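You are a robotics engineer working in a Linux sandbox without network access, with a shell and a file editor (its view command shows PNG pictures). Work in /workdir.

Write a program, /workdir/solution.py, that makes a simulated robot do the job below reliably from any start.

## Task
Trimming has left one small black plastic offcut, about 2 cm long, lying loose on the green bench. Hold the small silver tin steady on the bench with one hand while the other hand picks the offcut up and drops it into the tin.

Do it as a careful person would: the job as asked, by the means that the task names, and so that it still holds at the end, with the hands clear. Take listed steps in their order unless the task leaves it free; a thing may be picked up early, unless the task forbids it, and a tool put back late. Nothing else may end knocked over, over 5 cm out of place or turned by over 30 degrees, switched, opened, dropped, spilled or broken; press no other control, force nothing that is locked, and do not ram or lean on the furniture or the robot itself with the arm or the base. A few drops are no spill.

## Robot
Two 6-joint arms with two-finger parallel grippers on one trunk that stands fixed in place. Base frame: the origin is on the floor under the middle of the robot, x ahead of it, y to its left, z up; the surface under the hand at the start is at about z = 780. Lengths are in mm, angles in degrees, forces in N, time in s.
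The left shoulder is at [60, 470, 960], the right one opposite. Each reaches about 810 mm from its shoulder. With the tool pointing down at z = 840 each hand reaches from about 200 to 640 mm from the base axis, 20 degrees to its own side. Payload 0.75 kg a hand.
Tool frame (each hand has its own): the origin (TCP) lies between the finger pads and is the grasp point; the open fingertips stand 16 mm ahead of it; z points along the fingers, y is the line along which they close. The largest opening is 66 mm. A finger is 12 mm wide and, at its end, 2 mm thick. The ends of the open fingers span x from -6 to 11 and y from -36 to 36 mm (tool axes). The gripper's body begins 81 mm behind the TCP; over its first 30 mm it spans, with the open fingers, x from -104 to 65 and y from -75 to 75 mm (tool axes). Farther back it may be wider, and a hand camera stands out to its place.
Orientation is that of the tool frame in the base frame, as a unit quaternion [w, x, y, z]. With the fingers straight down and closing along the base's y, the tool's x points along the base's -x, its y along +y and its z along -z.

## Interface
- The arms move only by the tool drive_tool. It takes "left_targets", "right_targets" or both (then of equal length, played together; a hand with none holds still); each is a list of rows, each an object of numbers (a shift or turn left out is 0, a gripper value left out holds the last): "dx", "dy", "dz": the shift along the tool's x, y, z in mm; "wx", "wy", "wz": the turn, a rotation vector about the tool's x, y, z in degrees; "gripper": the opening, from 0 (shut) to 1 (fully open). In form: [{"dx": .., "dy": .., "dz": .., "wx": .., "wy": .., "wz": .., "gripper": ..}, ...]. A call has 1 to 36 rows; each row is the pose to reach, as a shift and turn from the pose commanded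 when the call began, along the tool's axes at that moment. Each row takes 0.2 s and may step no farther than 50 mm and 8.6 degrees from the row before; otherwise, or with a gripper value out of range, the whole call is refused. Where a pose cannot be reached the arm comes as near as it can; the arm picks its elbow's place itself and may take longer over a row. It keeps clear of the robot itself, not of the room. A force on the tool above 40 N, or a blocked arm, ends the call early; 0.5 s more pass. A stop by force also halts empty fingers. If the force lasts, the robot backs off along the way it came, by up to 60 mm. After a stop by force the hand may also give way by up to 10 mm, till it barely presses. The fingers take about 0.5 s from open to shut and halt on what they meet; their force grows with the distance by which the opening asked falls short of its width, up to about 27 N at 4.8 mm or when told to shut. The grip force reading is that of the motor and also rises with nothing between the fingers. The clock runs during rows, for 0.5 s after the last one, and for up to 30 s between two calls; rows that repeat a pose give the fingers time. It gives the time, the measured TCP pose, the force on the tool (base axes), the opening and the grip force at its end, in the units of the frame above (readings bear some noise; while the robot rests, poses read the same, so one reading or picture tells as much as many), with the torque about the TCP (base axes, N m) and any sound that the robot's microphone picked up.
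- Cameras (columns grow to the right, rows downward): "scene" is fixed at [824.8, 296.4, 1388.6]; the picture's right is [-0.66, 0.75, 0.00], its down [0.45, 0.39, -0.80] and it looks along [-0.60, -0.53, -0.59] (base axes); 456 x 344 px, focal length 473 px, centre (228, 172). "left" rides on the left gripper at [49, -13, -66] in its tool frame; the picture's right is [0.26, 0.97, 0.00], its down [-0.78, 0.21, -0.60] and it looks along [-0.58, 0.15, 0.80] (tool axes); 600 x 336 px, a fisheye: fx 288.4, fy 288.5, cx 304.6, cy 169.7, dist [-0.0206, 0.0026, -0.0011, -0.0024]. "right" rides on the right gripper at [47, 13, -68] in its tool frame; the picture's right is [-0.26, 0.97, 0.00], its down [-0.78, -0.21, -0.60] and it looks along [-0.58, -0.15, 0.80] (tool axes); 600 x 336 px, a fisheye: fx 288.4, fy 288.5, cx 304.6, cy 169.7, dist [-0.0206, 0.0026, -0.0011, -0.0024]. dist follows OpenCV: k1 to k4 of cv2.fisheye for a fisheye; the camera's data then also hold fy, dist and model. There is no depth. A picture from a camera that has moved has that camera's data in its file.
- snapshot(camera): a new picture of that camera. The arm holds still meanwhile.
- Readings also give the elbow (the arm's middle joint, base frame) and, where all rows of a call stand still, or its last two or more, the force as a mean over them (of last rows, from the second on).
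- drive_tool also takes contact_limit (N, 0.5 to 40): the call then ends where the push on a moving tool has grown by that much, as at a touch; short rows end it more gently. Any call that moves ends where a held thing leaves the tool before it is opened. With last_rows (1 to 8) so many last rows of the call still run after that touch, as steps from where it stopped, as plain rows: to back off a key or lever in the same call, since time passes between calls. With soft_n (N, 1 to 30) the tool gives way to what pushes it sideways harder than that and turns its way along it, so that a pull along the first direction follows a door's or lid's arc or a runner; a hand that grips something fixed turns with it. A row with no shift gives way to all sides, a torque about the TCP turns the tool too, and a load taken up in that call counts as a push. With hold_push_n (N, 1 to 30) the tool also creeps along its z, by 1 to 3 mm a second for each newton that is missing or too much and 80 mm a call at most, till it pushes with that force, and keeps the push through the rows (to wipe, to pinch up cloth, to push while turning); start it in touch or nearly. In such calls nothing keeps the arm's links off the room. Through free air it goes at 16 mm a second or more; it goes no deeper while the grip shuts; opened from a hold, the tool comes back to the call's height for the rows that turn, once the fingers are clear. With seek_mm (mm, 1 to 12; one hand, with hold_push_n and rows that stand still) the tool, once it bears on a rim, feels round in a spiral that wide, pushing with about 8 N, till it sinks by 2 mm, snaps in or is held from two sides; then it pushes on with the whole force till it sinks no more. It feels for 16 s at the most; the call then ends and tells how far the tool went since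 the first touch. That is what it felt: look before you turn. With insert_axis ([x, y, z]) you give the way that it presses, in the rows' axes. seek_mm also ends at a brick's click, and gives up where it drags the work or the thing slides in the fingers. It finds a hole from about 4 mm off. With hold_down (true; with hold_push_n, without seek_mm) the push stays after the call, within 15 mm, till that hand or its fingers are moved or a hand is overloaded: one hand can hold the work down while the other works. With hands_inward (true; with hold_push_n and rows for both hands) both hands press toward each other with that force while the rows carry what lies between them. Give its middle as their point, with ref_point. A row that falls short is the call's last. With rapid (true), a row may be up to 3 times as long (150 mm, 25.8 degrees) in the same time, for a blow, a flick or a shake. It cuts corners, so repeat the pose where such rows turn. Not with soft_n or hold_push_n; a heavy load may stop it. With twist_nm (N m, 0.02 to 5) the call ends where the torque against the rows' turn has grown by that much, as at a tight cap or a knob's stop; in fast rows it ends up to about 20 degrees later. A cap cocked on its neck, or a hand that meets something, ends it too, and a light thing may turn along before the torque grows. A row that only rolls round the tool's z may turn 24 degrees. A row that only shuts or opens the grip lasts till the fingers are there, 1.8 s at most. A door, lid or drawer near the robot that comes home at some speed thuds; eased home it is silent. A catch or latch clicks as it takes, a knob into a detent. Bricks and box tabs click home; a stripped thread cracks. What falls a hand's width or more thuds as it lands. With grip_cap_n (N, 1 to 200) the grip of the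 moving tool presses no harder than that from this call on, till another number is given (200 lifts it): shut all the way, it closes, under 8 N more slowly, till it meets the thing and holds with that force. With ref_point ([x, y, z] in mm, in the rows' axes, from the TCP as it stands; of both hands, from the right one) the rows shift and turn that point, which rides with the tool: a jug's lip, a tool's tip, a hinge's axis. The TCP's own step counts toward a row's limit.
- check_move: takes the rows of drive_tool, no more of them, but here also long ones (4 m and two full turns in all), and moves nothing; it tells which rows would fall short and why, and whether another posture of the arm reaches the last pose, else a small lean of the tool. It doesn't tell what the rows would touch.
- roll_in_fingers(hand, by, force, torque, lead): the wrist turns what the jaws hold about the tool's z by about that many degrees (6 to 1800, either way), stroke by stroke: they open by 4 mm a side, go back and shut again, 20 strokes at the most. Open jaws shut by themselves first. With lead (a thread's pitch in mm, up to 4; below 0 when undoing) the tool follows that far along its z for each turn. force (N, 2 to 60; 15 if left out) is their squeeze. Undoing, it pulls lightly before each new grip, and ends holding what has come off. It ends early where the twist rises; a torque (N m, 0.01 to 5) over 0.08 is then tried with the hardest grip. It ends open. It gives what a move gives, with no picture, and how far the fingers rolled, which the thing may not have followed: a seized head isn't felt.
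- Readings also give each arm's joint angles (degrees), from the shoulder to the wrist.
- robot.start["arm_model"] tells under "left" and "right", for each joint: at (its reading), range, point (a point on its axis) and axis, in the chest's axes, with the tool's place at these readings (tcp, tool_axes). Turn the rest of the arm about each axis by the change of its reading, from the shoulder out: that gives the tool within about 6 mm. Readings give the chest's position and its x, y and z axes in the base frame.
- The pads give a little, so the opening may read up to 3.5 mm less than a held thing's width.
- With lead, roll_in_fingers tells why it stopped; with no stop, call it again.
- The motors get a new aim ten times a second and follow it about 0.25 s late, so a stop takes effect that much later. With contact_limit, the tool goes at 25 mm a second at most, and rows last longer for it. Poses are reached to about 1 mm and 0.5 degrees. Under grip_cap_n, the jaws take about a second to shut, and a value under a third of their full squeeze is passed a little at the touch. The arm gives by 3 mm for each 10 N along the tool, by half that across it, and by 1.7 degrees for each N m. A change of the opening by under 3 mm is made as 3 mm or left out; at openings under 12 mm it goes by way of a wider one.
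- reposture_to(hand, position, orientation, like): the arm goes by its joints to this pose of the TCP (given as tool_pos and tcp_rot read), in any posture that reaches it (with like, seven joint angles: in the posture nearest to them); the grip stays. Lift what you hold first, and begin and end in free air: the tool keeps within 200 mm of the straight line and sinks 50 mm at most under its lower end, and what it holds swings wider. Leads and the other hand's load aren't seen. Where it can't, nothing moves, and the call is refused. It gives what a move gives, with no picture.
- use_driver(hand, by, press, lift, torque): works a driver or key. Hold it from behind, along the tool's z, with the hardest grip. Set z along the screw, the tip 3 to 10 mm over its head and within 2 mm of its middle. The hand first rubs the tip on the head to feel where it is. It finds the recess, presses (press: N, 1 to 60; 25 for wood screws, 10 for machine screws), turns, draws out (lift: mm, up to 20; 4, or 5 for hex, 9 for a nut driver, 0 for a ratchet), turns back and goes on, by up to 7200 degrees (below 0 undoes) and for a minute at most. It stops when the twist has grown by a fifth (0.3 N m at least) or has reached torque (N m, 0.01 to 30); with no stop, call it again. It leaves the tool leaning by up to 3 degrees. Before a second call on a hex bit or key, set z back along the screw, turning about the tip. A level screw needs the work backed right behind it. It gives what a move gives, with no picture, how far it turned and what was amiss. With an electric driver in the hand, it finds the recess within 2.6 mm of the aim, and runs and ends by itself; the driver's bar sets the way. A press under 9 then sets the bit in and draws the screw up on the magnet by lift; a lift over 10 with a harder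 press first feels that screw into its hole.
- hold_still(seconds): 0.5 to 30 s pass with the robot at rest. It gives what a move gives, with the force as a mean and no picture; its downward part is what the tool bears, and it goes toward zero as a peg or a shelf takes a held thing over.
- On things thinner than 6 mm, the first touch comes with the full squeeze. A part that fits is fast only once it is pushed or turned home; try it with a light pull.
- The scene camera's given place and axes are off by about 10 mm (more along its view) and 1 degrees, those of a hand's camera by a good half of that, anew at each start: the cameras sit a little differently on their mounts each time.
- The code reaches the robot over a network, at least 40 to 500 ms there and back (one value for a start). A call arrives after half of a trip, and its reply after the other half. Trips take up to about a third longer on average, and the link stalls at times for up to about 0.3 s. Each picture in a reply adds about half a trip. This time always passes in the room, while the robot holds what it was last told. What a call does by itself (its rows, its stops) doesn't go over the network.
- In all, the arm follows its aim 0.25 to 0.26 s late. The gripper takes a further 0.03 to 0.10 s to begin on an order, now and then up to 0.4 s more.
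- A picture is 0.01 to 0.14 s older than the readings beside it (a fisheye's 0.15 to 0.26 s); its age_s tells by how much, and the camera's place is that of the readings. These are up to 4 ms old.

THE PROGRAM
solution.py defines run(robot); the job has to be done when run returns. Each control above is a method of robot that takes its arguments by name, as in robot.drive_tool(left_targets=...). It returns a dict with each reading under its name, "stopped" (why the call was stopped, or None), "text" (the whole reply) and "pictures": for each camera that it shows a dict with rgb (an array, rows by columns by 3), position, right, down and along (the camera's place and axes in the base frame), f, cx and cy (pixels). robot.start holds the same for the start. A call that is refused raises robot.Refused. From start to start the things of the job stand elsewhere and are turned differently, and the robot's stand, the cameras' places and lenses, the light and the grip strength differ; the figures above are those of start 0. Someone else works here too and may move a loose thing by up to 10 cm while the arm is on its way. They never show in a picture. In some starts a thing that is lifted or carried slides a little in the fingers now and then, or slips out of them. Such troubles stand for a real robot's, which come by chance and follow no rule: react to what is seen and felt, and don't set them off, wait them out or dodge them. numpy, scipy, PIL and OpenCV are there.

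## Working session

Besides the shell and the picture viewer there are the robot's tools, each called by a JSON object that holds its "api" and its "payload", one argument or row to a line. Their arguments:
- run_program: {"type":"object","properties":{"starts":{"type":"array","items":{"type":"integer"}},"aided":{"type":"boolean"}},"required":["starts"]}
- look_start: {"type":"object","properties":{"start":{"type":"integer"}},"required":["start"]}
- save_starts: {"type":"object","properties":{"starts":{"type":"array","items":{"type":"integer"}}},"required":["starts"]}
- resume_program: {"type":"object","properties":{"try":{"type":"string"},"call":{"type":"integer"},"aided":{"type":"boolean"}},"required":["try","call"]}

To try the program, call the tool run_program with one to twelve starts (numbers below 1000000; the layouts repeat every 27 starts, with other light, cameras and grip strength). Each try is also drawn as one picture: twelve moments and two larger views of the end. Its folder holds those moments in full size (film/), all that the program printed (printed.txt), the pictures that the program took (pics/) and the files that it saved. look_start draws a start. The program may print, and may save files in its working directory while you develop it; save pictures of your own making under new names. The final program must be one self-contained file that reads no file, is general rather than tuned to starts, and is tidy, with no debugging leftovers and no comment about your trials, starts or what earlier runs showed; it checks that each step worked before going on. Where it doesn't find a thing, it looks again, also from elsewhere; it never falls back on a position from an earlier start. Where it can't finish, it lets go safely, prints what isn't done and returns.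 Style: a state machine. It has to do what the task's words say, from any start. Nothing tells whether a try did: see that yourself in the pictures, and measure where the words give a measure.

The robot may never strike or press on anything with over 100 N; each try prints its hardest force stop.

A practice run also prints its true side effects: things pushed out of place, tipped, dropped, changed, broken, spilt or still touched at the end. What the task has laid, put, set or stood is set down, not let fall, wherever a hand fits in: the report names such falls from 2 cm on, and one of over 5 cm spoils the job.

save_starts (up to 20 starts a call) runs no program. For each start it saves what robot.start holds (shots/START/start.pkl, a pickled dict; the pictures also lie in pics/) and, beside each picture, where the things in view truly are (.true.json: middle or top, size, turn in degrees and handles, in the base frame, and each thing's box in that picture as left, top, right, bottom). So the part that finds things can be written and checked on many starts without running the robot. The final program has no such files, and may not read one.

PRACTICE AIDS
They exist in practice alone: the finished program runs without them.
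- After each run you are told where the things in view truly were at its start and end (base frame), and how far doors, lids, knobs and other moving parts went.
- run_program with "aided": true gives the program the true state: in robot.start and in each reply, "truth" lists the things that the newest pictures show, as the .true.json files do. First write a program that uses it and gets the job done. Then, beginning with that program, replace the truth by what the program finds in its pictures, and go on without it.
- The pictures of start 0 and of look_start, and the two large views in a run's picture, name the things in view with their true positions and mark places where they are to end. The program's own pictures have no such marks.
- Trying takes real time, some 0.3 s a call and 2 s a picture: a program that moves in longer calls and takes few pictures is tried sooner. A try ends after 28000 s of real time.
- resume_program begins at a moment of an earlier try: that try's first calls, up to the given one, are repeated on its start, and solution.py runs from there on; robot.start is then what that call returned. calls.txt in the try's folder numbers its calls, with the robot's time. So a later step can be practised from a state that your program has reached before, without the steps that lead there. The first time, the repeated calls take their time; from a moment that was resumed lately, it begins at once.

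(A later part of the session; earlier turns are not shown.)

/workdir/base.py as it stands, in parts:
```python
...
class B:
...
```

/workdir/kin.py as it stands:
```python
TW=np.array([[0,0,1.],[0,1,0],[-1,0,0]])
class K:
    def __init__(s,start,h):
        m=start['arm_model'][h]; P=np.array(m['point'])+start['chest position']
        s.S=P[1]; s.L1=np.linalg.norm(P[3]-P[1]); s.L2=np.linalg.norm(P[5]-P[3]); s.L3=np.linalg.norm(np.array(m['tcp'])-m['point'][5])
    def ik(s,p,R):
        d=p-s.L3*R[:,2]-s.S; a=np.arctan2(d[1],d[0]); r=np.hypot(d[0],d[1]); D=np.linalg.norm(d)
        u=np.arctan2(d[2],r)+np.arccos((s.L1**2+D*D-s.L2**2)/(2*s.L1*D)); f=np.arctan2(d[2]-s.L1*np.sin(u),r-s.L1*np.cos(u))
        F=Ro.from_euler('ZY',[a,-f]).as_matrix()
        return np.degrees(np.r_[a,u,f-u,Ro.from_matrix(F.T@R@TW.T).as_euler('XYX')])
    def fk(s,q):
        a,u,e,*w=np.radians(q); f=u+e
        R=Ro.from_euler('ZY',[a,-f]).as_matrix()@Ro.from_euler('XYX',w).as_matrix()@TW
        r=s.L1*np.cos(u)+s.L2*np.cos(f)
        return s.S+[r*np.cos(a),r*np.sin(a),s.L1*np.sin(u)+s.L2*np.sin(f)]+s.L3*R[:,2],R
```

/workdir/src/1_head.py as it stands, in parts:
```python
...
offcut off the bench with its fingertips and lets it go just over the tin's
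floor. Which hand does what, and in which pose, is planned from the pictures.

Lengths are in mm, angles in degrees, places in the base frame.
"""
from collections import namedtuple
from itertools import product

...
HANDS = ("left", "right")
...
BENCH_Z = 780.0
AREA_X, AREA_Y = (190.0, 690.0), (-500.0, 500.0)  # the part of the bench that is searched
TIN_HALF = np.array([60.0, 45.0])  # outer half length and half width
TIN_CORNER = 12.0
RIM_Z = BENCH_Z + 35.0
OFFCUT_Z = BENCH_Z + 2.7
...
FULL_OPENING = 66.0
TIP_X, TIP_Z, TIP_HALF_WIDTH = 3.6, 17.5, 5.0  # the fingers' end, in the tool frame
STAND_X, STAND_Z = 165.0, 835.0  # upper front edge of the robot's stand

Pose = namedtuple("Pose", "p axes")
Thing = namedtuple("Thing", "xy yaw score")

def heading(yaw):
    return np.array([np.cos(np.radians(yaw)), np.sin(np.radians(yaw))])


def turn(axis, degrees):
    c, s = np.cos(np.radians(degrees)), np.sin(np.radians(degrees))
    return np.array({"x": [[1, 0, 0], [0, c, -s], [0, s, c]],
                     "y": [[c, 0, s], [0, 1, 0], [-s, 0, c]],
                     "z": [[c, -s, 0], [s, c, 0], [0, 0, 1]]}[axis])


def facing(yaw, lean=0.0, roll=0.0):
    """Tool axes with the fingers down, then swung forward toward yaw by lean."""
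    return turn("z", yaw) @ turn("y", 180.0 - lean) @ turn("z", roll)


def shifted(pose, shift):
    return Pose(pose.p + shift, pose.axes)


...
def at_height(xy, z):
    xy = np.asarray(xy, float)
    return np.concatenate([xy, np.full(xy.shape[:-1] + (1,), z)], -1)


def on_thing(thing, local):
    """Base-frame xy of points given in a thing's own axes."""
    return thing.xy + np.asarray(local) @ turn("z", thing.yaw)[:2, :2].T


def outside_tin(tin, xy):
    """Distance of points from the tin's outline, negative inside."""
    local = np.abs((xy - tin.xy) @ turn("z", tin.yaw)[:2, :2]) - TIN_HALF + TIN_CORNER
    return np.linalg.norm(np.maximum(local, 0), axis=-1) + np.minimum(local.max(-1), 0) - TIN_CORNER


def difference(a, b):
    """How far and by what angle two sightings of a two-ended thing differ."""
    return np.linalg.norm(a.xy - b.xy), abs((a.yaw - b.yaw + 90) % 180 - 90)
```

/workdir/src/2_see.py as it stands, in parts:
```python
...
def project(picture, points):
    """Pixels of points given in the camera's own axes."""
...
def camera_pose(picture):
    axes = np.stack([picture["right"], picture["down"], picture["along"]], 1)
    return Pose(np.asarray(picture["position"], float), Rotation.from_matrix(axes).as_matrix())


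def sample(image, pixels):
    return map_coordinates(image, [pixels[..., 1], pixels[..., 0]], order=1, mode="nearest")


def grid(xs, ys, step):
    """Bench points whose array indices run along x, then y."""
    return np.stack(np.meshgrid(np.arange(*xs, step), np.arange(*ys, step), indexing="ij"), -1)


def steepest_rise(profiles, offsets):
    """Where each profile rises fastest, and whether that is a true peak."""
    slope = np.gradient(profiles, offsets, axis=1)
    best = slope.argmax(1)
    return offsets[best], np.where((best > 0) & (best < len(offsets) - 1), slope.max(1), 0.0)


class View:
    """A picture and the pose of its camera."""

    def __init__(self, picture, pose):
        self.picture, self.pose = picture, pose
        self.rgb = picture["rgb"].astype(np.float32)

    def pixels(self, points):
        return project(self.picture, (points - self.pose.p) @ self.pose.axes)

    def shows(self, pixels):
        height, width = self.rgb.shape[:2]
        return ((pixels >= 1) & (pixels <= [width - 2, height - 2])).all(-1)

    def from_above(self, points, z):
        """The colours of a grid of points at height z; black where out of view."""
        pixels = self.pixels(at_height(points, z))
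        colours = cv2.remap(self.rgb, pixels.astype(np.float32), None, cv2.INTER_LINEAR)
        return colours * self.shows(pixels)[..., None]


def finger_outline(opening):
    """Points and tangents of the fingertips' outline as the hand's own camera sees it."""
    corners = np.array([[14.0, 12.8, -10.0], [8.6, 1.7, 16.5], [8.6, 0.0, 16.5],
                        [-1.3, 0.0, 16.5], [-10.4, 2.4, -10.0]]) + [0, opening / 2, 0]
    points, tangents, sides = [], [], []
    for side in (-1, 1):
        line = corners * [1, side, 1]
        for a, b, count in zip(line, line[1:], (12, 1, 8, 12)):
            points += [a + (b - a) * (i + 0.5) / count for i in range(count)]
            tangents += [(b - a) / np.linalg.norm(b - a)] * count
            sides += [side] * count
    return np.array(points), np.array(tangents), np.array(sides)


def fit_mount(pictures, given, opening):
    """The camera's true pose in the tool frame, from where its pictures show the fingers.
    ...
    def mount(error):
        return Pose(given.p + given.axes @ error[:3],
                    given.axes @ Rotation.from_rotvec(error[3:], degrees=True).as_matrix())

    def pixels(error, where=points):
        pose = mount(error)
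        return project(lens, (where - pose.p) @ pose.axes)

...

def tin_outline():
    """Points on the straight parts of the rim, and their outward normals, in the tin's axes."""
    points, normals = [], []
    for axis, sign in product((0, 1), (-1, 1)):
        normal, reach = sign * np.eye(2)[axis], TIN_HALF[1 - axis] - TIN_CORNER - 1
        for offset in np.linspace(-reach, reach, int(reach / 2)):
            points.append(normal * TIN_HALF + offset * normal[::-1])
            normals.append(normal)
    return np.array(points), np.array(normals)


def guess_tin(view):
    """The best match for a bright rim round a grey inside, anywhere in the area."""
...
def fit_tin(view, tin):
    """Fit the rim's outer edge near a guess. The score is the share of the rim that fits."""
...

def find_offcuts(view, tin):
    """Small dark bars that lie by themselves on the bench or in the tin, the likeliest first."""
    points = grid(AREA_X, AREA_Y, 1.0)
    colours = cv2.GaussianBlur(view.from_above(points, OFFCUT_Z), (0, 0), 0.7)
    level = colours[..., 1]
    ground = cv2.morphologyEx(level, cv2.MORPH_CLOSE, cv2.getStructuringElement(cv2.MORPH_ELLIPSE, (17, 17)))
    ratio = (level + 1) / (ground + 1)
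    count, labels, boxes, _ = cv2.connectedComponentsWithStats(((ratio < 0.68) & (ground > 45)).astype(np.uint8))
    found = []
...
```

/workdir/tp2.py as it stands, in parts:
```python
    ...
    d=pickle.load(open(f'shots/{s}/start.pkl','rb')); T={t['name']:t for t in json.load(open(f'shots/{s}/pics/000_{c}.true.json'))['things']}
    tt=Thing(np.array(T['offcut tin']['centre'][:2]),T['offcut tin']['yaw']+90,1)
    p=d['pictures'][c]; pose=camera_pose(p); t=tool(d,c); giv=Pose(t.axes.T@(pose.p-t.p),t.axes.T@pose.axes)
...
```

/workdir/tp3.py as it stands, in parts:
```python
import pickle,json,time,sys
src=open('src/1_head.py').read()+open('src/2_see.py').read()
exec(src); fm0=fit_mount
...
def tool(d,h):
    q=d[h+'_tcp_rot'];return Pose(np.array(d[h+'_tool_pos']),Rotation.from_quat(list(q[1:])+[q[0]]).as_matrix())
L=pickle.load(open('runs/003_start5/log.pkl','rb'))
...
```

```bash
cd /workdir; cat > tp4.py <<'E'
import pickle,json,time,sys
exec(open('src/1_head.py').read()+open('src/2_see.py').read()); Ro=Rotation; exec(open('kin.py').read())
np.set_printoptions(precision=1,suppress=True,linewidth=200)
def tool(d,h):
    q=d[h+'_tcp_rot'];return Pose(np.array(d[h+'_tool_pos']),Rotation.from_quat(list(q[1:])+[q[0]]).as_matrix())
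pts,nr=tin_outline()
def edges(v,f,rng=5):
    inw=-nr@turn('z',f.yaw)[:2,:2].T; off=np.arange(-rng,rng+.01,.2); here=on_thing(f,pts)
    px=v.pixels(at_height(here[:,None]+off[:,None]*inw[:,None],814)); fo,sl=steepest_rise(sample(v.rgb[...,0],px),off)
    e=v.pixels(at_height(here+fo[:,None]*inw,814)); tg=v.pixels(at_height(here+fo[:,None]*inw+inw[:,::-1]*[1,-1],814))-e; n=tg[:,::-1]*[1,-1]; n/=np.linalg.norm(n,axis=1)[:,None]
    return e,n,(sl>12)&v.shows(px).all(1)
def cam(t,m): return Pose(t.p+t.axes@m.p,t.axes@m.axes)
def pix(p,c,P): return project(p,(P-c.p)@c.axes)
ALL=[]
for s in (5,3,24,18):
    st,L=pickle.load(open(f'runs/006_start{s}/log.pkl','rb')); T={t['name']:t for t in st['truth']}['offcut tin']
    tin=Thing(np.array(T['centre'][:2]),T['yaw']+90,1)
    for h in HANDS:
        k=K(st,h); O=[(r['pictures'][h],tool(d,h)) for tag,c,r,d in L if c==h]
        if not O: continue
        p,t=O[0]; c=camera_pose(p); giv=Pose(t.axes.T@(c.p-t.p),t.axes.T@c.axes); m,q=fit_mount([o[0] for o in O],giv,66)
        obs=[]
        for p,t in O:
            v=View(p,cam(t,m)); g=guess_tin(v); f=fit_tin(v,g)
            if difference(f,tin)[0]>50 or f.score<.3: print('miss',s,h,g,f); continue
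            obs.append(dict(p=p,t=t,q=k.ik(*t),e=edges(v,f),f=f))
        ALL.append((s,h,k,m,tin,obs))
pickle.dump([(s,h,tuple(m),tuple(tin),[dict(o,t=tuple(o['t']),f=tuple(o['f'])) for o in obs]) for s,h,k,m,tin,obs in ALL],open('cal.pkl','wb'))
for s,h,k,m,tin,obs in ALL:
    def pose(x,o):
        t=Pose(*k.fk(o['q']+x[:6])); mm=Pose(m.p+x[6:9],m.axes@Ro.from_rotvec(x[9:12],degrees=True).as_matrix()); return cam(t,mm)
    def res(x,pr=True):
        P=at_height(on_thing(tin,pts+nr*x[12]),814)
        r=np.concatenate([((pix(o['p'],pose(x,o),P)-o['e'][0])*o['e'][1]).sum(1)[o['e'][2]] for o in obs])
        return np.r_[r,x/[5,5,5,5,5,5,.3,.3,.3,.2,.2,.2,1]] if pr else r
    x=np.zeros(13)
    for it in range(3):
        x=least_squares(res,x,loss='cauchy',f_scale=3 if it==0 else 1).x
        for o in obs: o['e']=edges(View(o['p'],pose(x,o)),tin,3)
    r=res(x,False)
    print(s,h,len(obs),'joints',x[:6],'mount',x[6:12],'size',x[12:],'res %.2f %.2f'%(np.median(np.abs(r)),np.mean(np.abs(r)<1.5)))
    o=obs[0]; print('      tcp err',np.array([k.fk(o['q']+x[:6])[0]-o['t'].p for o in obs[:4]]).ravel())
E
python tp4.py
```

```text
miss 5 left Thing(xy=array([682., -10.]), yaw=np.float64(5.0), score=0.7032306790351868) Thing(xy=array([682.2,  -9.8]), yaw=np.float64(7.29912139162977), score=np.float64(0.3974358974358974))
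miss 5 right Thing(xy=array([434.,  96.]), yaw=np.float64(55.0), score=0.8309786319732666) Thing(xy=array([435.7,  97.9]), yaw=np.float64(49.73406809555671), score=np.float64(0.0))
miss 5 right Thing(xy=array([426.,  78.]), yaw=np.float64(55.0), score=0.8954152464866638) Thing(xy=array([427.3,  78.5]), yaw=np.float64(56.57848140750275), score=np.float64(0.0))
miss 3 left Thing(xy=array([346., 104.]), yaw=np.float64(105.0), score=0.7707646489143372) Thing(xy=array([346.8,  99.6]), yaw=np.float64(104.24107911257191), score=np.float64(0.0))
miss 24 left Thing(xy=array([688., -44.]), yaw=np.float64(85.0), score=0.761421799659729) Thing(xy=array([691.9, -47.7]), yaw=np.float64(83.81858124650769), score=np.float64(0.38461538461538464))
miss 24 right Thing(xy=array([316.,  96.]), yaw=np.float64(95.0), score=0.8730007410049438) Thing(xy=array([317.6,  98.3]), yaw=np.float64(99.19731503702094), score=np.float64(0.23076923076923078))
miss 18 left Thing(xy=array([322., 114.]), yaw=np.float64(35.0), score=0.8911153674125671) Thing(xy=array([323.4, 112.1]), yaw=np.float64(34.99731194424618), score=np.float64(0.0))
miss 18 left Thing(xy=array([314., 110.]), yaw=np.float64(35.0), score=0.7372265458106995) Thing(xy=array([314. , 105.5]), yaw=np.float64(29.497230303425344), score=np.float64(0.0))
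5 left 9 joints [-1.5  0.  -0.3  3.7 -1.1  1.9] mount [-0.1 -0.   0.1 -0.3  0.   0.1] size [-0.3] res 0.25 1.00
      tcp err [ 2.1 -2.4 -0.9 -0.1 -3.6 -0.3 -5.7 -7.6  0.8 -3.5 -1.5 -5.3]
5 right 4 joints [ 1.1 -0.4  0.4 -2.9 -0.5 -0. ] mount [-0.1 -0.  -0.  -0.   0.2  0.1] size [-0.3] res 0.16 1.00
      tcp err [ 0.   3.5 -1.6 -4.   6.3 -0.8 -0.7  4.  -1.2 -0.3  3.8 -1.7]
3 left 9 joints [ 1.1  1.3 -1.4 -3.5 -1.2  3.8] mount [-1.8 -0.1  0.   0.6  0.1  0.3] size [-0.4] res 0.25 1.00
      tcp err [-4.8 -0.7  2.9 -2.7  1.3  3.4  2.   6.4  3.4 -3.5  6.4 -1.7]
3 right 9 joints [-0.3 -0.2  0.2  0.1  0.8 -0.7] mount [-0.5 -0.1 -0.  -0.1 -0.  -0. ] size [-0.4] res 0.26 1.00
      tcp err [ 1.1 -2.8 -1.3  1.4 -2.4 -2.1  0.2 -2.2 -1.   2.3 -3.  -1.3]
24 left 9 joints [ 1.5  1.8 -2.  -2.8 -0.1  1.3] mount [ 0.1 -0.1  0.1 -0.1 -0.   1.2] size [-0.5] res 0.27 0.96
      tcp err [-4.6  8.1  2.3 -3.1  9.9  1.6  0.7 13.2 -0.2  0.4 14.9 -1.9]
24 right 8 joints [ 0.4 -0.1  2.2  1.6  1.7 -5.7] mount [ 0.  -6.2  0.   1.5  0.   3.8] size [1.9] res 0.56 0.88
      tcp err [-6.   7.7 11.3 -1.2  9.8 10.2 -3.8 10.1 13.8 -5.9  7.9 11. ]
18 left 8 joints [ 0.7 -0.1  0.3  4.1 -1.8 -0.8] mount [-0.1  1.7 -0.  -0.2 -0.  -0. ] size [-0.2] res 0.26 0.94
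      tcp err [20.   5.2  1.5 17.3  2.9  2.9 13.5 10.1 -3.5 16.1  4.4  2.8]
18 right 9 joints [ 2.6  1.8 -0.3 -0.2 -1.9  0. ] mount [-0.1 -4.4  0.1  1.8  0.   3. ] size [4.6] res 4.47 0.01
      tcp err [-19.6  14.9  17.2 -18.8  14.3  18.3 -16.1  15.3  16.5 -23.7  13.9  17. ]
```

```bash
cd /workdir; cat > tp5.py <<'E'
import pickle
exec(open('src/1_head.py').read()+open('src/2_see.py').read())
rows=[]
for s,h,m,tin,obs in pickle.load(open('cal.pkl','rb')):
    if (s,h) not in ((24,'right'),(18,'right'),(18,'left')): continue
    m=Pose(*m); tin=Thing(*tin); row=[]
    for o in obs[:7]:
        t=Pose(*o['t']); v=View(o['p'],Pose(t.p+t.axes@m.p,t.axes@m.axes))
        im=v.from_above(on_thing(tin,grid((-115,115),(-115,115),1.)),814)[:,:,::-1].astype(np.uint8).copy()
        f=Thing(*o['f'])
        for q in (on_thing(f,tin_outline()[0])-tin.xy)@turn('z',tin.yaw)[:2,:2]: im[int(q[0]+115.5),int(q[1]+115.5)]=(0,0,255)
        row.append(im)
    rows.append(np.hstack(row))
cv2.imwrite('/tmp/a.png',np.vstack(rows))
E
python tp5.py
```

```text
(no output)
```

View /tmp/a.png

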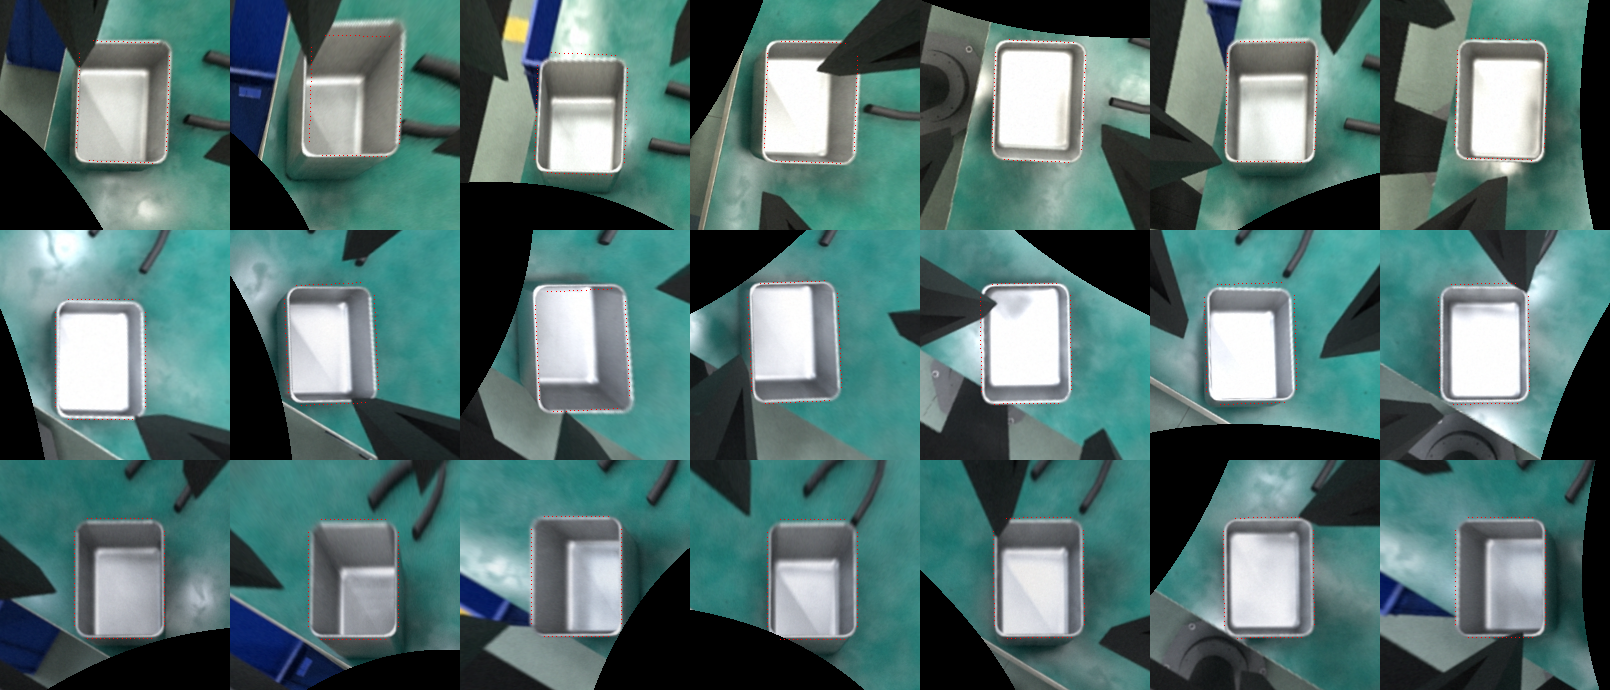

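```bash
cd /workdir; python - <<'E'
s=open('src/1_head.py').read()
s=s.replace('''floor. Which hand does what, and in which pose, is planned from the pictures.
''','''floor. Which hand does what, and in which pose, is planned from the pictures.

The job needs about 2 mm of accuracy, so the robot first measures itself: each
hand camera's place from the fingers in its pictures, and each arm's joint
zeros from how the tin's rim looks. Moves make up for the joints' friction.
''')
s=s.replace('TIN_HALF = np.array([60.0, 45.0])  # outer half length and half width','TIN_HALF = np.array([59.7, 44.7])  # half length and half width of the rim')
s=s.replace('RIM_Z = BENCH_Z + 35.0','RIM_Z = BENCH_Z + 34.0')
s=s.replace('''TIP_X, TIP_Z, TIP_HALF_WIDTH = 3.6, 17.5, 5.0  # the fingers' end, in the tool frame
STAND_X, STAND_Z = 165.0, 835.0  # upper front edge of the robot's stand
''','''TIP = np.array([3.6, 0.0, 16.5])  # the middle of the fingers' ends, in the tool frame
TIP_HALF_WIDTH = 5.0
STAND_X, STAND_Z = 165.0, 835.0  # upper front edge of the robot's stand
''')
a=s.index('def heading'); b=s.index('def facing')
s=s[:a]+'''class Trouble(Exception):
    """A step went wrong; the job can go on from a safe pose."""


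def turn(axis, degrees):
    c, s = np.cos(np.radians(degrees)), np.sin(np.radians(degrees))
    if axis == "x":
        return np.array([[1, 0, 0], [0, c, -s], [0, s, c]])
    if axis == "y":
        return np.array([[c, 0, s], [0, 1, 0], [-s, 0, c]])
    return np.array([[c, -s, 0], [s, c, 0], [0, 0, 1]])


def spin(rotation_vector):
    return Rotation.from_rotvec(rotation_vector, degrees=True).as_matrix()


def spin_between(a, b):
    """The rotation vector from axes a to axes b, in a's axes."""
    return Rotation.from_matrix(a.T @ b).as_rotvec(degrees=True)


'''+s[b:]
s=s.replace('''def shifted(''','''def with_tip_at(point, axes):
    return Pose(point - axes @ TIP, axes)


def shifted(''')
open('src/1_head.py','w').write(s)

s=open('src/2_see.py').read()
a=s.index('class View:'); b=s.index('def finger_outline')
s=s[:a]+'''class View:
    """A picture. One from a hand is placed by what is now known of that arm."""

    def __init__(self, picture, arm=None):
        self.picture, self.arm = picture, arm
        self.reading = arm.reading if arm else None
        self.rgb = picture["rgb"].astype(np.float32)

    @property
    def pose(self):
        return self.arm.camera(self.reading, self.arm.errors) if self.arm else camera_pose(self.picture)

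    def rays(self, points):
        pose = self.pose
        return (points - pose.p) @ pose.axes

    def pixels(self, points):
        return project(self.picture, self.rays(points))

    def shows(self, pixels):
        height, width = self.rgb.shape[:2]
        return ((pixels >= 1) & (pixels <= [width - 2, height - 2])).all(-1)

    def from_above(self, points, z):
        """The colours of a grid of points at height z; black where out of view."""
        pixels = self.pixels(at_height(points, z))
        colours = cv2.remap(self.rgb, pixels.astype(np.float32), None, cv2.INTER_LINEAR)
        return colours * self.shows(pixels)[..., None]


'''+s[b:]
s=s.replace('''        return Pose(given.p + given.axes @ error[:3],
                    given.axes @ Rotation.from_rotvec(error[3:], degrees=True).as_matrix())''','''        return Pose(given.p + given.axes @ error[:3], given.axes @ spin(error[3:]))''')
a=s.index('def tin_outline'); b=s.index('def find_offcuts')
s=s[:a]+'''def guess_tin(view, near=None):
    """The best match for a bright rim round a grey inside, near a place or anywhere."""
    step = 2.0
    if near is None:
        points = grid((AREA_X[0] - 40, AREA_X[1] + 20), AREA_Y, step)
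    else:
        points = near + grid((-200, 200), (-200, 200), step)
    red, green, _ = cv2.split(view.from_above(points, RIM_Z))
    grey = np.clip((red / (green + 1) - 0.72) / 0.12, 0, 1) * np.clip((red - 50) / 30, 0, 1)
    rim = cv2.dilate(red, np.ones((3, 3), np.uint8))

    def moved(image, shift):
        matrix = np.array([[1, 0, -shift[1] / step], [0, 1, -shift[0] / step]])
        return cv2.warpAffine(image, matrix, image.shape[::-1])

    def mean_over(image, corners):
        kernel = np.zeros((81, 81), np.float32)
        cv2.fillConvexPoly(kernel, np.round(np.asarray(corners)[:, ::-1] / step + 40).astype(np.int32), 1.0)
        return cv2.filter2D(image, -1, kernel / kernel.sum(), borderType=cv2.BORDER_CONSTANT)

    best = Thing(np.zeros(2), 0.0, -1.0)
    for yaw in np.arange(0.0, 180.0, 6.0):
        axes, edge = turn("z", yaw)[:2, :2], 0.0
        for axis, sign in product((0, 1), (-1, 1)):
            normal = sign * axes[:, axis]
            drop = np.clip((rim - moved(red, 5.5 * normal) - 18) / 30, 0, 1) * np.clip((rim - 70) / 30, 0, 1)
            drop *= moved(green, 7 * normal) > 1
            middle = normal * (TIN_HALF[axis] - 1.5)
            half = axes[:, 1 - axis] * (TIN_HALF[1 - axis] - TIN_CORNER)
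            edge = edge + mean_over(drop, [middle - half, middle + half]) / 4
        inside = (TIN_HALF - 5) * np.array([[1, 1], [1, -1], [-1, -1], [-1, 1]]) @ axes.T
        score = np.sqrt(np.maximum(edge * mean_over(grey, inside), 0))
        cell = np.unravel_index(score.argmax(), score.shape)
        if score[cell] > best.score:
            best = Thing(points[cell], yaw, float(score[cell]))
    return best


def trace_wall(view, tin, normal, reach):
    """The outer edge of one wall's rim, near where it is expected: two points on it, or None."""
    along, step = normal[::-1], 0.25
    span = abs(along @ TIN_HALF) - TIN_CORNER - 2
    places = np.arange(-span, span + 0.1, 2.0)
    depths = np.arange(-reach - 3, reach + 7, step)

    def point(place, depth):
        local = normal * TIN_HALF + np.multiply.outer(place, along) - np.multiply.outer(depth, normal)
        return at_height(on_thing(tin, local), RIM_Z)

    pixels = view.pixels(point(*np.meshgrid(places, depths, indexing="ij")))
    level = sample(cv2.GaussianBlur(view.rgb[..., 0], (0, 0), 0.6), pixels)
    shown = view.shows(pixels)

    def at(offset):
        return np.roll(level, -int(offset / step), axis=1)

    # The rim is brighter than what lies outside it, and than the wall's inner face if that shows.
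    response = np.clip((at(1.25) - at(-2.0)) / 70, 0, 1) * np.clip(at(1.25) / 150, 0, 1)
    to_wall = point(0.0, 0.0) - view.pose.p
    inner_face = (to_wall[:2] @ (on_thing(tin, normal) - tin.xy)) / -to_wall[2] * (RIM_Z - BENCH_Z)
    if inner_face > 6:
        response += np.clip((at(1.25) - np.minimum(at(4.0), at(6.0))) / 40, 0, 1)
    response *= shown

    ends = np.array([(a, b) for a, b in product(np.arange(-reach, reach + 0.1, 0.5), repeat=2)
                     if abs(a - b) < 0.3 * span])
    lines = ends[:, :1] + (ends[:, 1:] - ends[:, :1]) * np.linspace(0, 1, len(places))
    cells = np.round((lines - depths[0]) / step).astype(int)
    rows = np.arange(len(places))
    line = cells[response[rows, cells].mean(1).argmax()]

    near = np.arange(-10, 11)
    found, slope = steepest_rise(level[rows[:, None], line[:, None] + near], near * step)
    edges = depths[line] + found
    good = (slope > 8) & shown[rows[:, None], line[:, None] + near].all(1)
    for tolerance in (1.5, 0.9, 0.7):
        if good.sum() < 10:
            return None
        fit = np.polyfit(places[good], edges[good], 1)
        good &= np.abs(np.polyval(fit, places) - edges) < tolerance
    if good.sum() < 10:
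        return None
    two = np.percentile(places[good], [15, 85])
    return point(two, np.polyval(fit, two))


Sighting = namedtuple("Sighting", "view guess rays normals weights")


def sight_tin(view, guess, reach=13.0, walls=3):
    """The rays to the rim of a tin near the guess, if at least so many walls show."""
    points, normals = [], []
    for normal in ([1.0, 0.0], [-1.0, 0.0], [0.0, 1.0], [0.0, -1.0]):
        ends = trace_wall(view, guess, np.array(normal), reach)
        if ends is not None:
            points += list(ends)
            normals += [normal] * 2
    if len(points) < 2 * walls or np.linalg.matrix_rank(normals) < 2:
        return None
    points, normals = np.array(points), np.array(normals)
    across = at_height(on_thing(guess, normals) - guess.xy, 0.0)
    pixels_per_mm = np.linalg.norm(view.pixels(points + across) - view.pixels(points), axis=1)
    return Sighting(view, guess, view.rays(points), normals, 1 / np.hypot(0.4 / pixels_per_mm, 0.3))


'''+s[b:]
s=s.replace('''def find_offcuts(view, tin):''','''def find_offcuts(view, tin):''')
s+='''def clutter_distances(views, tin, offcut):
    """A function giving the distance from bench points to the nearest one not seen to be bare."""
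    step = 2.0
    points = offcut.xy + grid((-160, 160), (-160, 160), step)
    bare = (outside_tin(tin, points) < 4) | (np.linalg.norm(points - offcut.xy, axis=-1) < 15)
    for view in views:
        red, green, _ = cv2.split(view.from_above(points, BENCH_Z))
        bare |= ((green > 1.15 * red + 8) & (green > 55)) | (green > 135)
    bare = cv2.medianBlur(bare.astype(np.uint8), 3)
    distances = step * cv2.distanceTransform(bare, cv2.DIST_L2, 5)
    return lambda xy: sample(distances, (xy - points[0, 0])[..., ::-1] / step)


'''
open('src/2_see.py','w').write(s)
E
cat > src/3_arm.py <<'E'
# ---------------------------------------------------------------- the arms

# Balls (x, y, z, radius; tool frame) that cover one finger, from its inner face on, and the hand.
FINGER_BALLS = np.array([[3.5, 1.5, 12, 4.5], [3, 4, 2, 7.5], [2, 7.5, -12, 11.5],
                         [2, 15, -33, 18], [2, 20, -60, 22]])
HAND_BALLS = np.array([[x, side * y, -98, 24] for side in (-1, 1)
                       for x, y in ((-14, 56), (14, 56), (-18, 20), (18, 20))]
                      + [[-80, 0, -105, 32], [-45, 0, -110, 24], [50, -12, -76, 20], [50, 12, -76, 20],
                         [0, 0, -135, 34], [0, 0, -170, 40], [0, 0, -200, 40]])
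FINGERS, BODY = np.s_[:2 * len(FINGER_BALLS)], np.s_[2 * len(FINGER_BALLS):]


class Arm:
    """One arm's geometry, its measured errors and its state.

    Its joints here are: azimuth, upper arm's rise, elbow, forearm roll, wrist pitch, tool roll.
    """

    LOWEST = np.array([-120.0, 13.0, -150.0, -100.0, 15.0, -160.0])
    HIGHEST = np.array([120.0, 150.0, -22.0, 100.0, 118.0, 160.0])
    WRIST_TO_TOOL = turn("y", 90.0)

    def __init__(self, name, start):
        self.name, self.side = name, 1 if name == "left" else -1
        model = start["arm_model"][name]
        points = np.array(model["point"] + [model["tcp"]]) + start["chest position"]
        self.shoulder = points[1]
        self.upper, self.fore, self.hand = np.linalg.norm(np.diff(points[[1, 3, 5, 7]], axis=0), axis=1)
        self.errors = np.zeros(9)  # six joint zeros, and a turn of the camera about the fingertips
        self.read(start)
        self.aim = self.reading
        # How far friction leaves each joint from its aim when it turns down, and up.
        self.lag = np.array([[0.14, 0.7, 0.35, 0.1, 0.25, 0.1], [-0.14, -1.4, -0.55, -0.1, -0.25, -0.1]])
        tool, camera = self.forward(self.reading), camera_pose(start["pictures"][name])
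        self.given_mount = Pose(tool.axes.T @ (camera.p - tool.p), tool.axes.T @ camera.axes)
        self.mount, self.mount_fit = self.given_mount, 0.0
        self.finger_pictures = [start["pictures"][name]] if self.wide_open else []
        self.rest = Pose(np.array([250.0, 330.0 * self.side, 1020.0]), facing(-30.0 * self.side))

    def read(self, reply):
        w, x, y, z = reply[self.name + "_tcp_rot"]
        axes = Rotation.from_quat([x, y, z, w]).as_matrix()
        self.reading = self.inverse(Pose(np.array(reply[self.name + "_tool_pos"]), axes))
        self.opening = reply[self.name + "_width"]

    @property
    def wide_open(self):
        return self.opening > FULL_OPENING - 1

    @property
    def joints(self):
        return self.reading + self.errors[:6]

    @property
    def pose(self):
        return self.forward(self.joints)

    def elbow(self, joints):
        return self.shoulder + self.upper * (turn("z", joints[0]) @ turn("y", -joints[1]))[:, 0]

    def forward(self, joints):
        forearm = turn("z", joints[0]) @ turn("y", -joints[1] - joints[2])
        axes = forearm @ turn("x", joints[3]) @ turn("y", joints[4]) @ turn("x", joints[5]) @ self.WRIST_TO_TOOL
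        return Pose(self.elbow(joints) + self.fore * forearm[:, 0] + self.hand * axes[:, 2], axes)

    def inverse(self, pose):
        wrist = pose.p - self.hand * pose.axes[:, 2] - self.shoulder
        out, distance = np.hypot(*wrist[:2]), np.linalg.norm(wrist)
        bend = (self.upper ** 2 + distance ** 2 - self.fore ** 2) / (2 * self.upper * distance)
        upper = np.arctan2(wrist[2], out) + np.arccos(np.clip(bend, -1, 1))
        fore = np.arctan2(wrist[2] - self.upper * np.sin(upper), out - self.upper * np.cos(upper))
        azimuth, upper, fore = np.degrees([np.arctan2(wrist[1], wrist[0]), upper, fore])
        m = (turn("z", azimuth) @ turn("y", -fore)).T @ pose.axes @ self.WRIST_TO_TOOL.T
        hand = np.arctan2([m[1, 0], np.hypot(m[1, 0], m[2, 0]), m[0, 1]], [-m[2, 0], m[0, 0], m[0, 2]])
        return np.r_[azimuth, upper, fore - upper, np.degrees(hand)]

    def reaches(self, *poses):
        joints = np.array([self.inverse(pose) for pose in poses])
        return bool(((joints > self.LOWEST) & (joints < self.HIGHEST)).all())

    def bearing(self, xy):
        return np.degrees(np.arctan2(xy[1] - self.shoulder[1], xy[0] - self.shoulder[0]))

    def camera(self, reading, errors):
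        tool, twist = self.forward(reading + errors[:6]), spin(errors[6:])
        return Pose(tool.p + tool.axes @ (TIP + twist @ (self.mount.p - TIP)), tool.axes @ twist @ self.mount.axes)

    def balls(self, pose, opening):
        """Balls that cover the fingers, the hand and the forearm at a pose."""
        finger = FINGER_BALLS + [0, opening / 2, 0, 0]
        balls = np.vstack([finger, finger * [1, -1, 1, 1], HAND_BALLS])
        balls[:, :3] = pose.p + balls[:, :3] @ pose.axes.T
        forearm = np.linspace(self.elbow(self.inverse(pose)), pose.p - self.hand * pose.axes[:, 2], 7)[:-1]
        return np.vstack([balls, np.c_[forearm, np.full(len(forearm), 36.0)]])

    def aims_along(self, path):
        """Aims that lead each joint by its lag, and the way that each joint turns last."""
        aims, aim, expected, way = [], self.aim, self.reading, np.zeros(6)
        for joints in np.asarray(path) - self.errors[:6]:
            turns = np.abs(joints - expected) > 0.04
            way = np.where(turns, np.sign(joints - expected), way)
            expected = np.where(turns, joints, expected)
            new = np.where(turns, joints - np.where(way > 0, self.lag[1], self.lag[0]), aim)
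            aims += self.steps(aim, new, 42.0, 7.5)
            aim = new
        return aims, way

    def learn_lag(self, way):
        surprise = self.reading - self.aim - np.where(way > 0, self.lag[1], self.lag[0])
        for row, sign in enumerate((-1, 1)):
            share = np.where(way == sign, 0.85, 0.45) * (way != 0)
            self.lag[row] += share * np.clip(surprise, -1.5, 1.5)

    def steps(self, start, end, length, angle):
        """Joint values from start (left out) to end, in tool steps within a length and an angle."""
        poses = [self.forward(joints) for joints in np.linspace(start, end, 7)]
        longest = max(max(np.linalg.norm(b.p - a.p) / length, np.linalg.norm(spin_between(a.axes, b.axes)) / angle)
                      for a, b in zip(poses, poses[1:]))
        return list(np.linspace(start, end, max(int(np.ceil(6 * longest)), 1) + 1)[1:])


def calibrate(arms, sightings):
    """Solve for the arms' errors from sightings of the tin; returns the tin at the last one.

    The tin lies flat and has a known size. It is taken to have stayed in place
    from one sighting to the next, unless the pictures tell against that. The
    score returned is the last sighting's misfit, in standard deviations.
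    """
    first_tin = 9 * len(arms)
    spread = np.tile([1.5, 1.5, 1.5, 3.0, 2.0, 3.0, 0.4, 0.4, 0.4], len(arms))
    size = first_tin + 3 * len(sightings)
    guesses = np.concatenate([np.r_[s.guess.xy, s.guess.yaw] for s in sightings])

    def misfit(x, index):
        sighting, column = sightings[index], 9 * arms.index(sightings[index].view.arm)
        camera = sighting.view.arm.camera(sighting.view.reading, x[column:column + 9])
        rays = sighting.rays @ camera.axes.T
        xy = camera.p[:2] + rays[:, :2] * (RIM_Z - camera.p[2]) / rays[:, 2:]
        tin = x[first_tin + 3 * index:][:3]
        local = (xy - tin[:2]) @ turn("z", tin[2])[:2, :2] - sighting.normals * TIN_HALF
        return (local * sighting.normals).sum(1) * sighting.weights

    def residuals(x, links):
        seen = np.concatenate([misfit(x, index) for index in range(len(sightings))])
        seen = 2 * np.sign(seen) * np.sqrt(np.log1p((seen / 2) ** 2))
        return np.r_[seen, x[:first_tin] / spread, (x[first_tin:] - guesses) / 60, links @ x / 0.2]

    links = np.zeros((0, size))
    free = least_squares(residuals, np.r_[np.concatenate([arm.errors for arm in arms]), guesses],
                         args=(links,), method="lm", ftol=1e-4)
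    x, covariance = free.x, np.linalg.inv(free.jac.T @ free.jac)
    for column in range(size - 3, first_tin, -3):
        link = np.eye(3, size, column) - np.eye(3, size, column - 3)
        doubt = np.linalg.inv(link @ covariance @ link.T + 0.5 ** 2 * np.eye(3))
        if (link @ x) @ doubt @ (link @ x) < 22:
            gain = covariance @ link.T @ doubt
            x, covariance = x - gain @ link @ x, covariance - gain @ link @ covariance
            links = np.vstack([links, link])
    x = least_squares(residuals, x, args=(links,), method="lm", ftol=1e-4).x
    for index, arm in enumerate(arms):
        arm.errors = x[9 * index:9 * index + 9]
    return Thing(x[-3:-1], x[-1], np.abs(misfit(x, len(sightings) - 1)).max())


E
cat > tp6.py <<'E'
import pickle,time,sys
exec(''.join(open(f'src/{f}.py').read() for f in ('1_head','2_see','3_arm')))
np.set_printoptions(precision=1,suppress=True,linewidth=200)
for s in (5,3,24,18):
    st,L=pickle.load(open(f'runs/006_start{s}/log.pkl','rb')); T={t['name']:t for t in st['truth']}['offcut tin']
    arms=[Arm(h,st) for h in HANDS]; S=[]; V=[]
    for a in arms:
        a.mount,a.mount_fit=fit_mount([r['pictures'][c] for _,c,r,d in L if c==a.name][:1]+a.finger_pictures,a.given_mount,66)
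    for _,c,r,d in L:
        a=arms[c=='right']; a.read(d); V.append(View(r['pictures'][c],a))
    tin=Thing(np.array(T['centre'][:2])+20,T['yaw']+90,1); out=[]
    Lv=[v for v in V if v.arm is arms[0]]; Rv=[v for v in V if v.arm is arms[1]]
    order=[Lv[0],Lv[5],Rv[0],Rv[min(5,len(Rv)-1)]]; order+=[v for v in V if v not in order]
    for i,v in enumerate(order):
        t0=time.time(); g=guess_tin(v,tin.xy); g=g._replace(yaw=tin.yaw+(g.yaw-tin.yaw+90)%180-90); si=sight_tin(v,g); t1=time.time()
        if si is None: out.append(f'{v.arm.name[0]} none {g.score:.2f}'); continue
        S.append(si); tin=calibrate(arms,S)
        out.append(f'{v.arm.name[0]}{len(si.rays)//2} {g.score:.2f} {tin.score:.1f}')
        if i==3: early=[a.errors.copy() for a in arms]; print(s,'after 4:',early,tin.xy-T['centre'][:2],tin.yaw-T['yaw']-90,'%.1f %.1f'%(t1-t0,time.time()-t1)); et=tin
    print(s,out); print('   all:',[a.errors for a in arms],tin.xy-T['centre'][:2],tin.yaw-T['yaw']-90,'%.1f'%(time.time()-t1),[a.mount_fit for a in arms])
    a=arms[1]
    for p in ([300,-240,796],[520,-220,796],[380,-60,796]):
        q=a.inverse(Pose(np.array(p,float),facing(20))); A=a.forward(q+early[1][:6]); B=a.forward(q+a.errors[:6]); print('      ',A.p-B.p,spin_between(A.axes,B.axes),end='')
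    print()
E
python tp6.py
```

```text
5 after 4: [array([-2.8,  0.5, -0.6,  5.7, -0.1, -1.8, -0.4, -0.3, -0. ]), array([ 1.5, -0.4,  0.4, -2.9, -0.2, -1. , -0.1, -0.1, -0. ])] [-5.2  1.3] 1.374620806684618 0.3 0.1
5 ['l4 0.99 20.0', 'l4 0.98 0.6', 'r4 0.99 0.2', 'r4 0.95 0.7', 'l4 1.00 0.5', 'l4 1.00 0.6', 'l4 0.93 0.5', 'l4 1.00 0.5', 'l4 0.97 15.7', 'l4 1.00 0.5', 'l4 1.00 0.4', 'l4 0.99 1.5', 'r4 1.00 0.6', 'r4 0.99 0.9', 'r4 0.99 0.4', 'r4 1.00 1.0']
   all: [array([-1.6, -0.3,  0.2,  3.7, -0.8,  2.1, -0.2, -0.3,  0. ]), array([ 1. , -0.5,  0.5, -2.9, -0.4, -0.1, -0.3, -0.1, -0. ])] [ 0.3 -0.6] -0.018396615532026317 1.3 [np.float64(0.9848484848484849), np.float64(1.0)]
       [-3.1  1.2  0.3] [-0.1 -0.2  1.4]       [-3.3  3.6  0.5] [-0.  -0.2  1.4]       [-4.4  2.   0.5] [-0.1 -0.2  1.4]
3 after 4: [array([ 0.7,  0.4, -0.3, -3.5, -0.7,  3.4, -0.1,  0.1,  0.1]), array([-0.6,  0.1, -0.2,  0.5,  1.2, -1.3,  0.2, -0.3, -0. ])] [-0.8 -3.9] 0.23904150298616855 0.3 0.1
3 ['l4 1.00 0.3', 'l4 1.00 0.5', 'r4 0.98 0.4', 'r4 1.00 0.4', 'l4 1.00 0.3', 'l4 1.00 0.4', 'l4 1.00 1.0', 'l3 0.86 0.4', 'l4 0.99 17.8', 'l4 1.00 20.1', 'l4 1.00 0.9', 'l4 1.00 0.5', 'r4 0.99 0.3', 'r4 0.99 0.9', 'r4 1.00 0.6', 'r4 0.98 0.5', 'r4 1.00 0.9', 'r4 1.00 10.5', 'r4 0.92 9.4']
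   all: [array([ 1.1,  0.4, -0.2, -3.6, -0.6,  4.4, -0.2,  0.2,  0.1]), array([-0.5, -0. , -0.1,  0.1,  0.8, -0.6,  0. , -0.3,  0. ])] [ 1.9 -2.6] -0.45666979366825444 1.8 [np.float64(1.0), np.float64(1.0)]
       [-1.6 -0.6  0.6] [ 0.1 -0.4  0.4]       [-1.6  0.1  1. ] [ 0.3 -0.3  0.5]       [-1.5 -0.5  1. ] [ 0.1 -0.4  0.5]
24 after 4: [array([ 0.1,  0.9, -0.6, -2.6,  0.4,  0.7, -0.2, -0.1,  0. ]), array([-0.6,  0.7, -0.7,  1.6,  2.6, -2.8, -0.1, -0.2, -0. ])] [-7.7 -1.6] 0.20285818817400525 0.3 0.1
24 ['l4 1.00 0.3', 'l4 1.00 0.5', 'r4 0.97 0.3', 'r4 0.99 15.1', 'l4 1.00 0.3', 'l4 1.00 0.5', 'l4 1.00 0.6', 'l3 0.86 1.3', 'l4 0.99 17.8', 'l4 1.00 0.8', 'l4 0.96 15.7', 'l4 1.00 0.7', 'r4 0.94 0.5', 'r4 0.93 2.0', 'r4 0.96 1.2', 'r4 0.93 0.7', 'r4 0.97 0.6', 'r4 0.97 8.3', 'r4 0.94 0.3']
   all: [array([ 0.7,  0.5, -0.3, -2.7,  0.4,  1.1, -0.4, -0.1,  0. ]), array([-1.2,  0.3, -0.2,  2. ,  2.5, -3.5,  0. , -0.1, -0.1])] [-2.6 -0.6] 0.06420718816477233 1.5 [np.float64(1.0), np.float64(1.0)]
       [-4.2 -0.2  0.6] [-0.3 -0.1  0.2]       [-4.1  2.9  1.2] [-0.4 -0.2  0.1]       [-4.9  1.   1.2] [-0.4 -0.   0.1]
18 after 4: [array([-2.1, -0.2,  0.3,  3.8, -1.5, -3.4, -0.2, -0.2, -0.1]), array([ 0.4, -0.4,  0.8, -0.7, -0.1,  0.7, -0. , -0.1,  0. ])] [2.1 0.5] 0.33460273971516585 0.3 0.1
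18 ['l4 1.00 0.5', 'l4 1.00 0.4', 'r4 0.97 0.3', 'r4 0.98 14.7', 'l4 0.98 23.9', 'l4 1.00 1.0', 'l4 0.99 1.4', 'l4 1.00 0.3', 'l4 0.94 20.4', 'l4 1.00 0.7', 'l4 0.99 12.7', 'l4 0.96 1.0', 'r4 0.99 0.7', 'r4 0.94 1.0', 'r4 0.98 0.9', 'r4 0.99 1.3', 'r4 0.95 19.6', 'r4 1.00 0.8', 'r4 0.96 1.5']
   all: [array([-2.1, -0.6,  0.8,  4. , -1.6, -3.1, -0. , -0.1, -0. ]), array([ 0.1, -0.1,  0.2, -0.8, -0.7,  1.1, -0. , -0.2,  0. ])] [ 4.7 -1.3] -0.3328658400396307 2.0 [np.float64(1.0), np.float64(1.0)]
       [0.5 2.6 0.4] [-0.  -0.2  0.6]       [-0.3  2.6  0.4] [ 0.  -0.2  0.6]       [-1.3  2.3  0.4] [-0.1 -0.2  0.6]
```

```bash
cd /workdir; ls . src; cat > tp7.py <<'E'
import pickle,time,sys
exec(''.join(open(f'src/{f}.py').read() for f in ('1_head','2_see','3_arm')))
np.set_printoptions(precision=1,suppress=True,linewidth=200)
tiles=[];n=0;miss=0
for s in (5,3,24,18):
    st,L=pickle.load(open(f'runs/006_start{s}/log.pkl','rb')); T={t['name']:t for t in st['truth']}['offcut tin']
    arms=[Arm(h,st) for h in HANDS]; S=[]; V=[]
    for a in arms:
        a.mount,a.mount_fit=fit_mount([r['pictures'][c] for _,c,r,d in L if c==a.name][:1]+a.finger_pictures,a.given_mount,66)
    for _,c,r,d in L:
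        a=arms[c=='right']; a.read(d); V.append(View(r['pictures'][c],a))
    tin=Thing(np.array(T['centre'][:2])+20,T['yaw']+90,1)
    Lv=[v for v in V if v.arm is arms[0]]; Rv=[v for v in V if v.arm is arms[1]]
    order=[Lv[0],Lv[5],Rv[0],Rv[min(5,len(Rv)-1)]]; order+=[v for v in V if v not in order]
    for i,v in enumerate(order):
        g=guess_tin(v,tin.xy); g=g._replace(yaw=tin.yaw+(g.yaw-tin.yaw+90)%180-90); si=sight_tin(v,g); n+=1
        if si is None: miss+=1; continue
        im=v.from_above(on_thing(g,grid((-95,95),(-80,80),.6)),814)[:,:,::-1].astype(np.uint8).copy()
        po=v.pose; r=si.rays@po.axes.T; xy=po.p[:2]+r[:,:2]*(RIM_Z-po.p[2])/r[:,2:]
        for q in ((xy-g.xy)@turn('z',g.yaw)[:2,:2]+[95,80])/.6: cv2.circle(im,(int(q[1]),int(q[0])),3,(0,0,255),1)
        S=(S+[si]); S=S[:4]+S[4:][-3:]; tin=calibrate(arms,S); miss+=(8-len(si.rays))/8
        if tin.score>3: tiles.append(im)
print(n,len(tiles),miss)
if tiles:
    tiles=(tiles+[tiles[0]*0]*12)[:12]
    cv2.imwrite('/tmp/a.png',np.vstack([np.hstack(tiles[:6]),np.hstack(tiles[6:])]))
E
python tp7.py
```

```text
.:
base.py
cal.pkl
fing.pkl
fing.py
fing2.py
kin.py
mont.py
pics
runs
shots
solution.py
src
start0
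summ.py
t1.py
t2.py
t3.py
t4.py
tp.py
tp2.py
tp3.py
tp4.py
tp5.py
tp6.py

src:
1_head.py
2_see.py
3_arm.py
73 15 0.5
```

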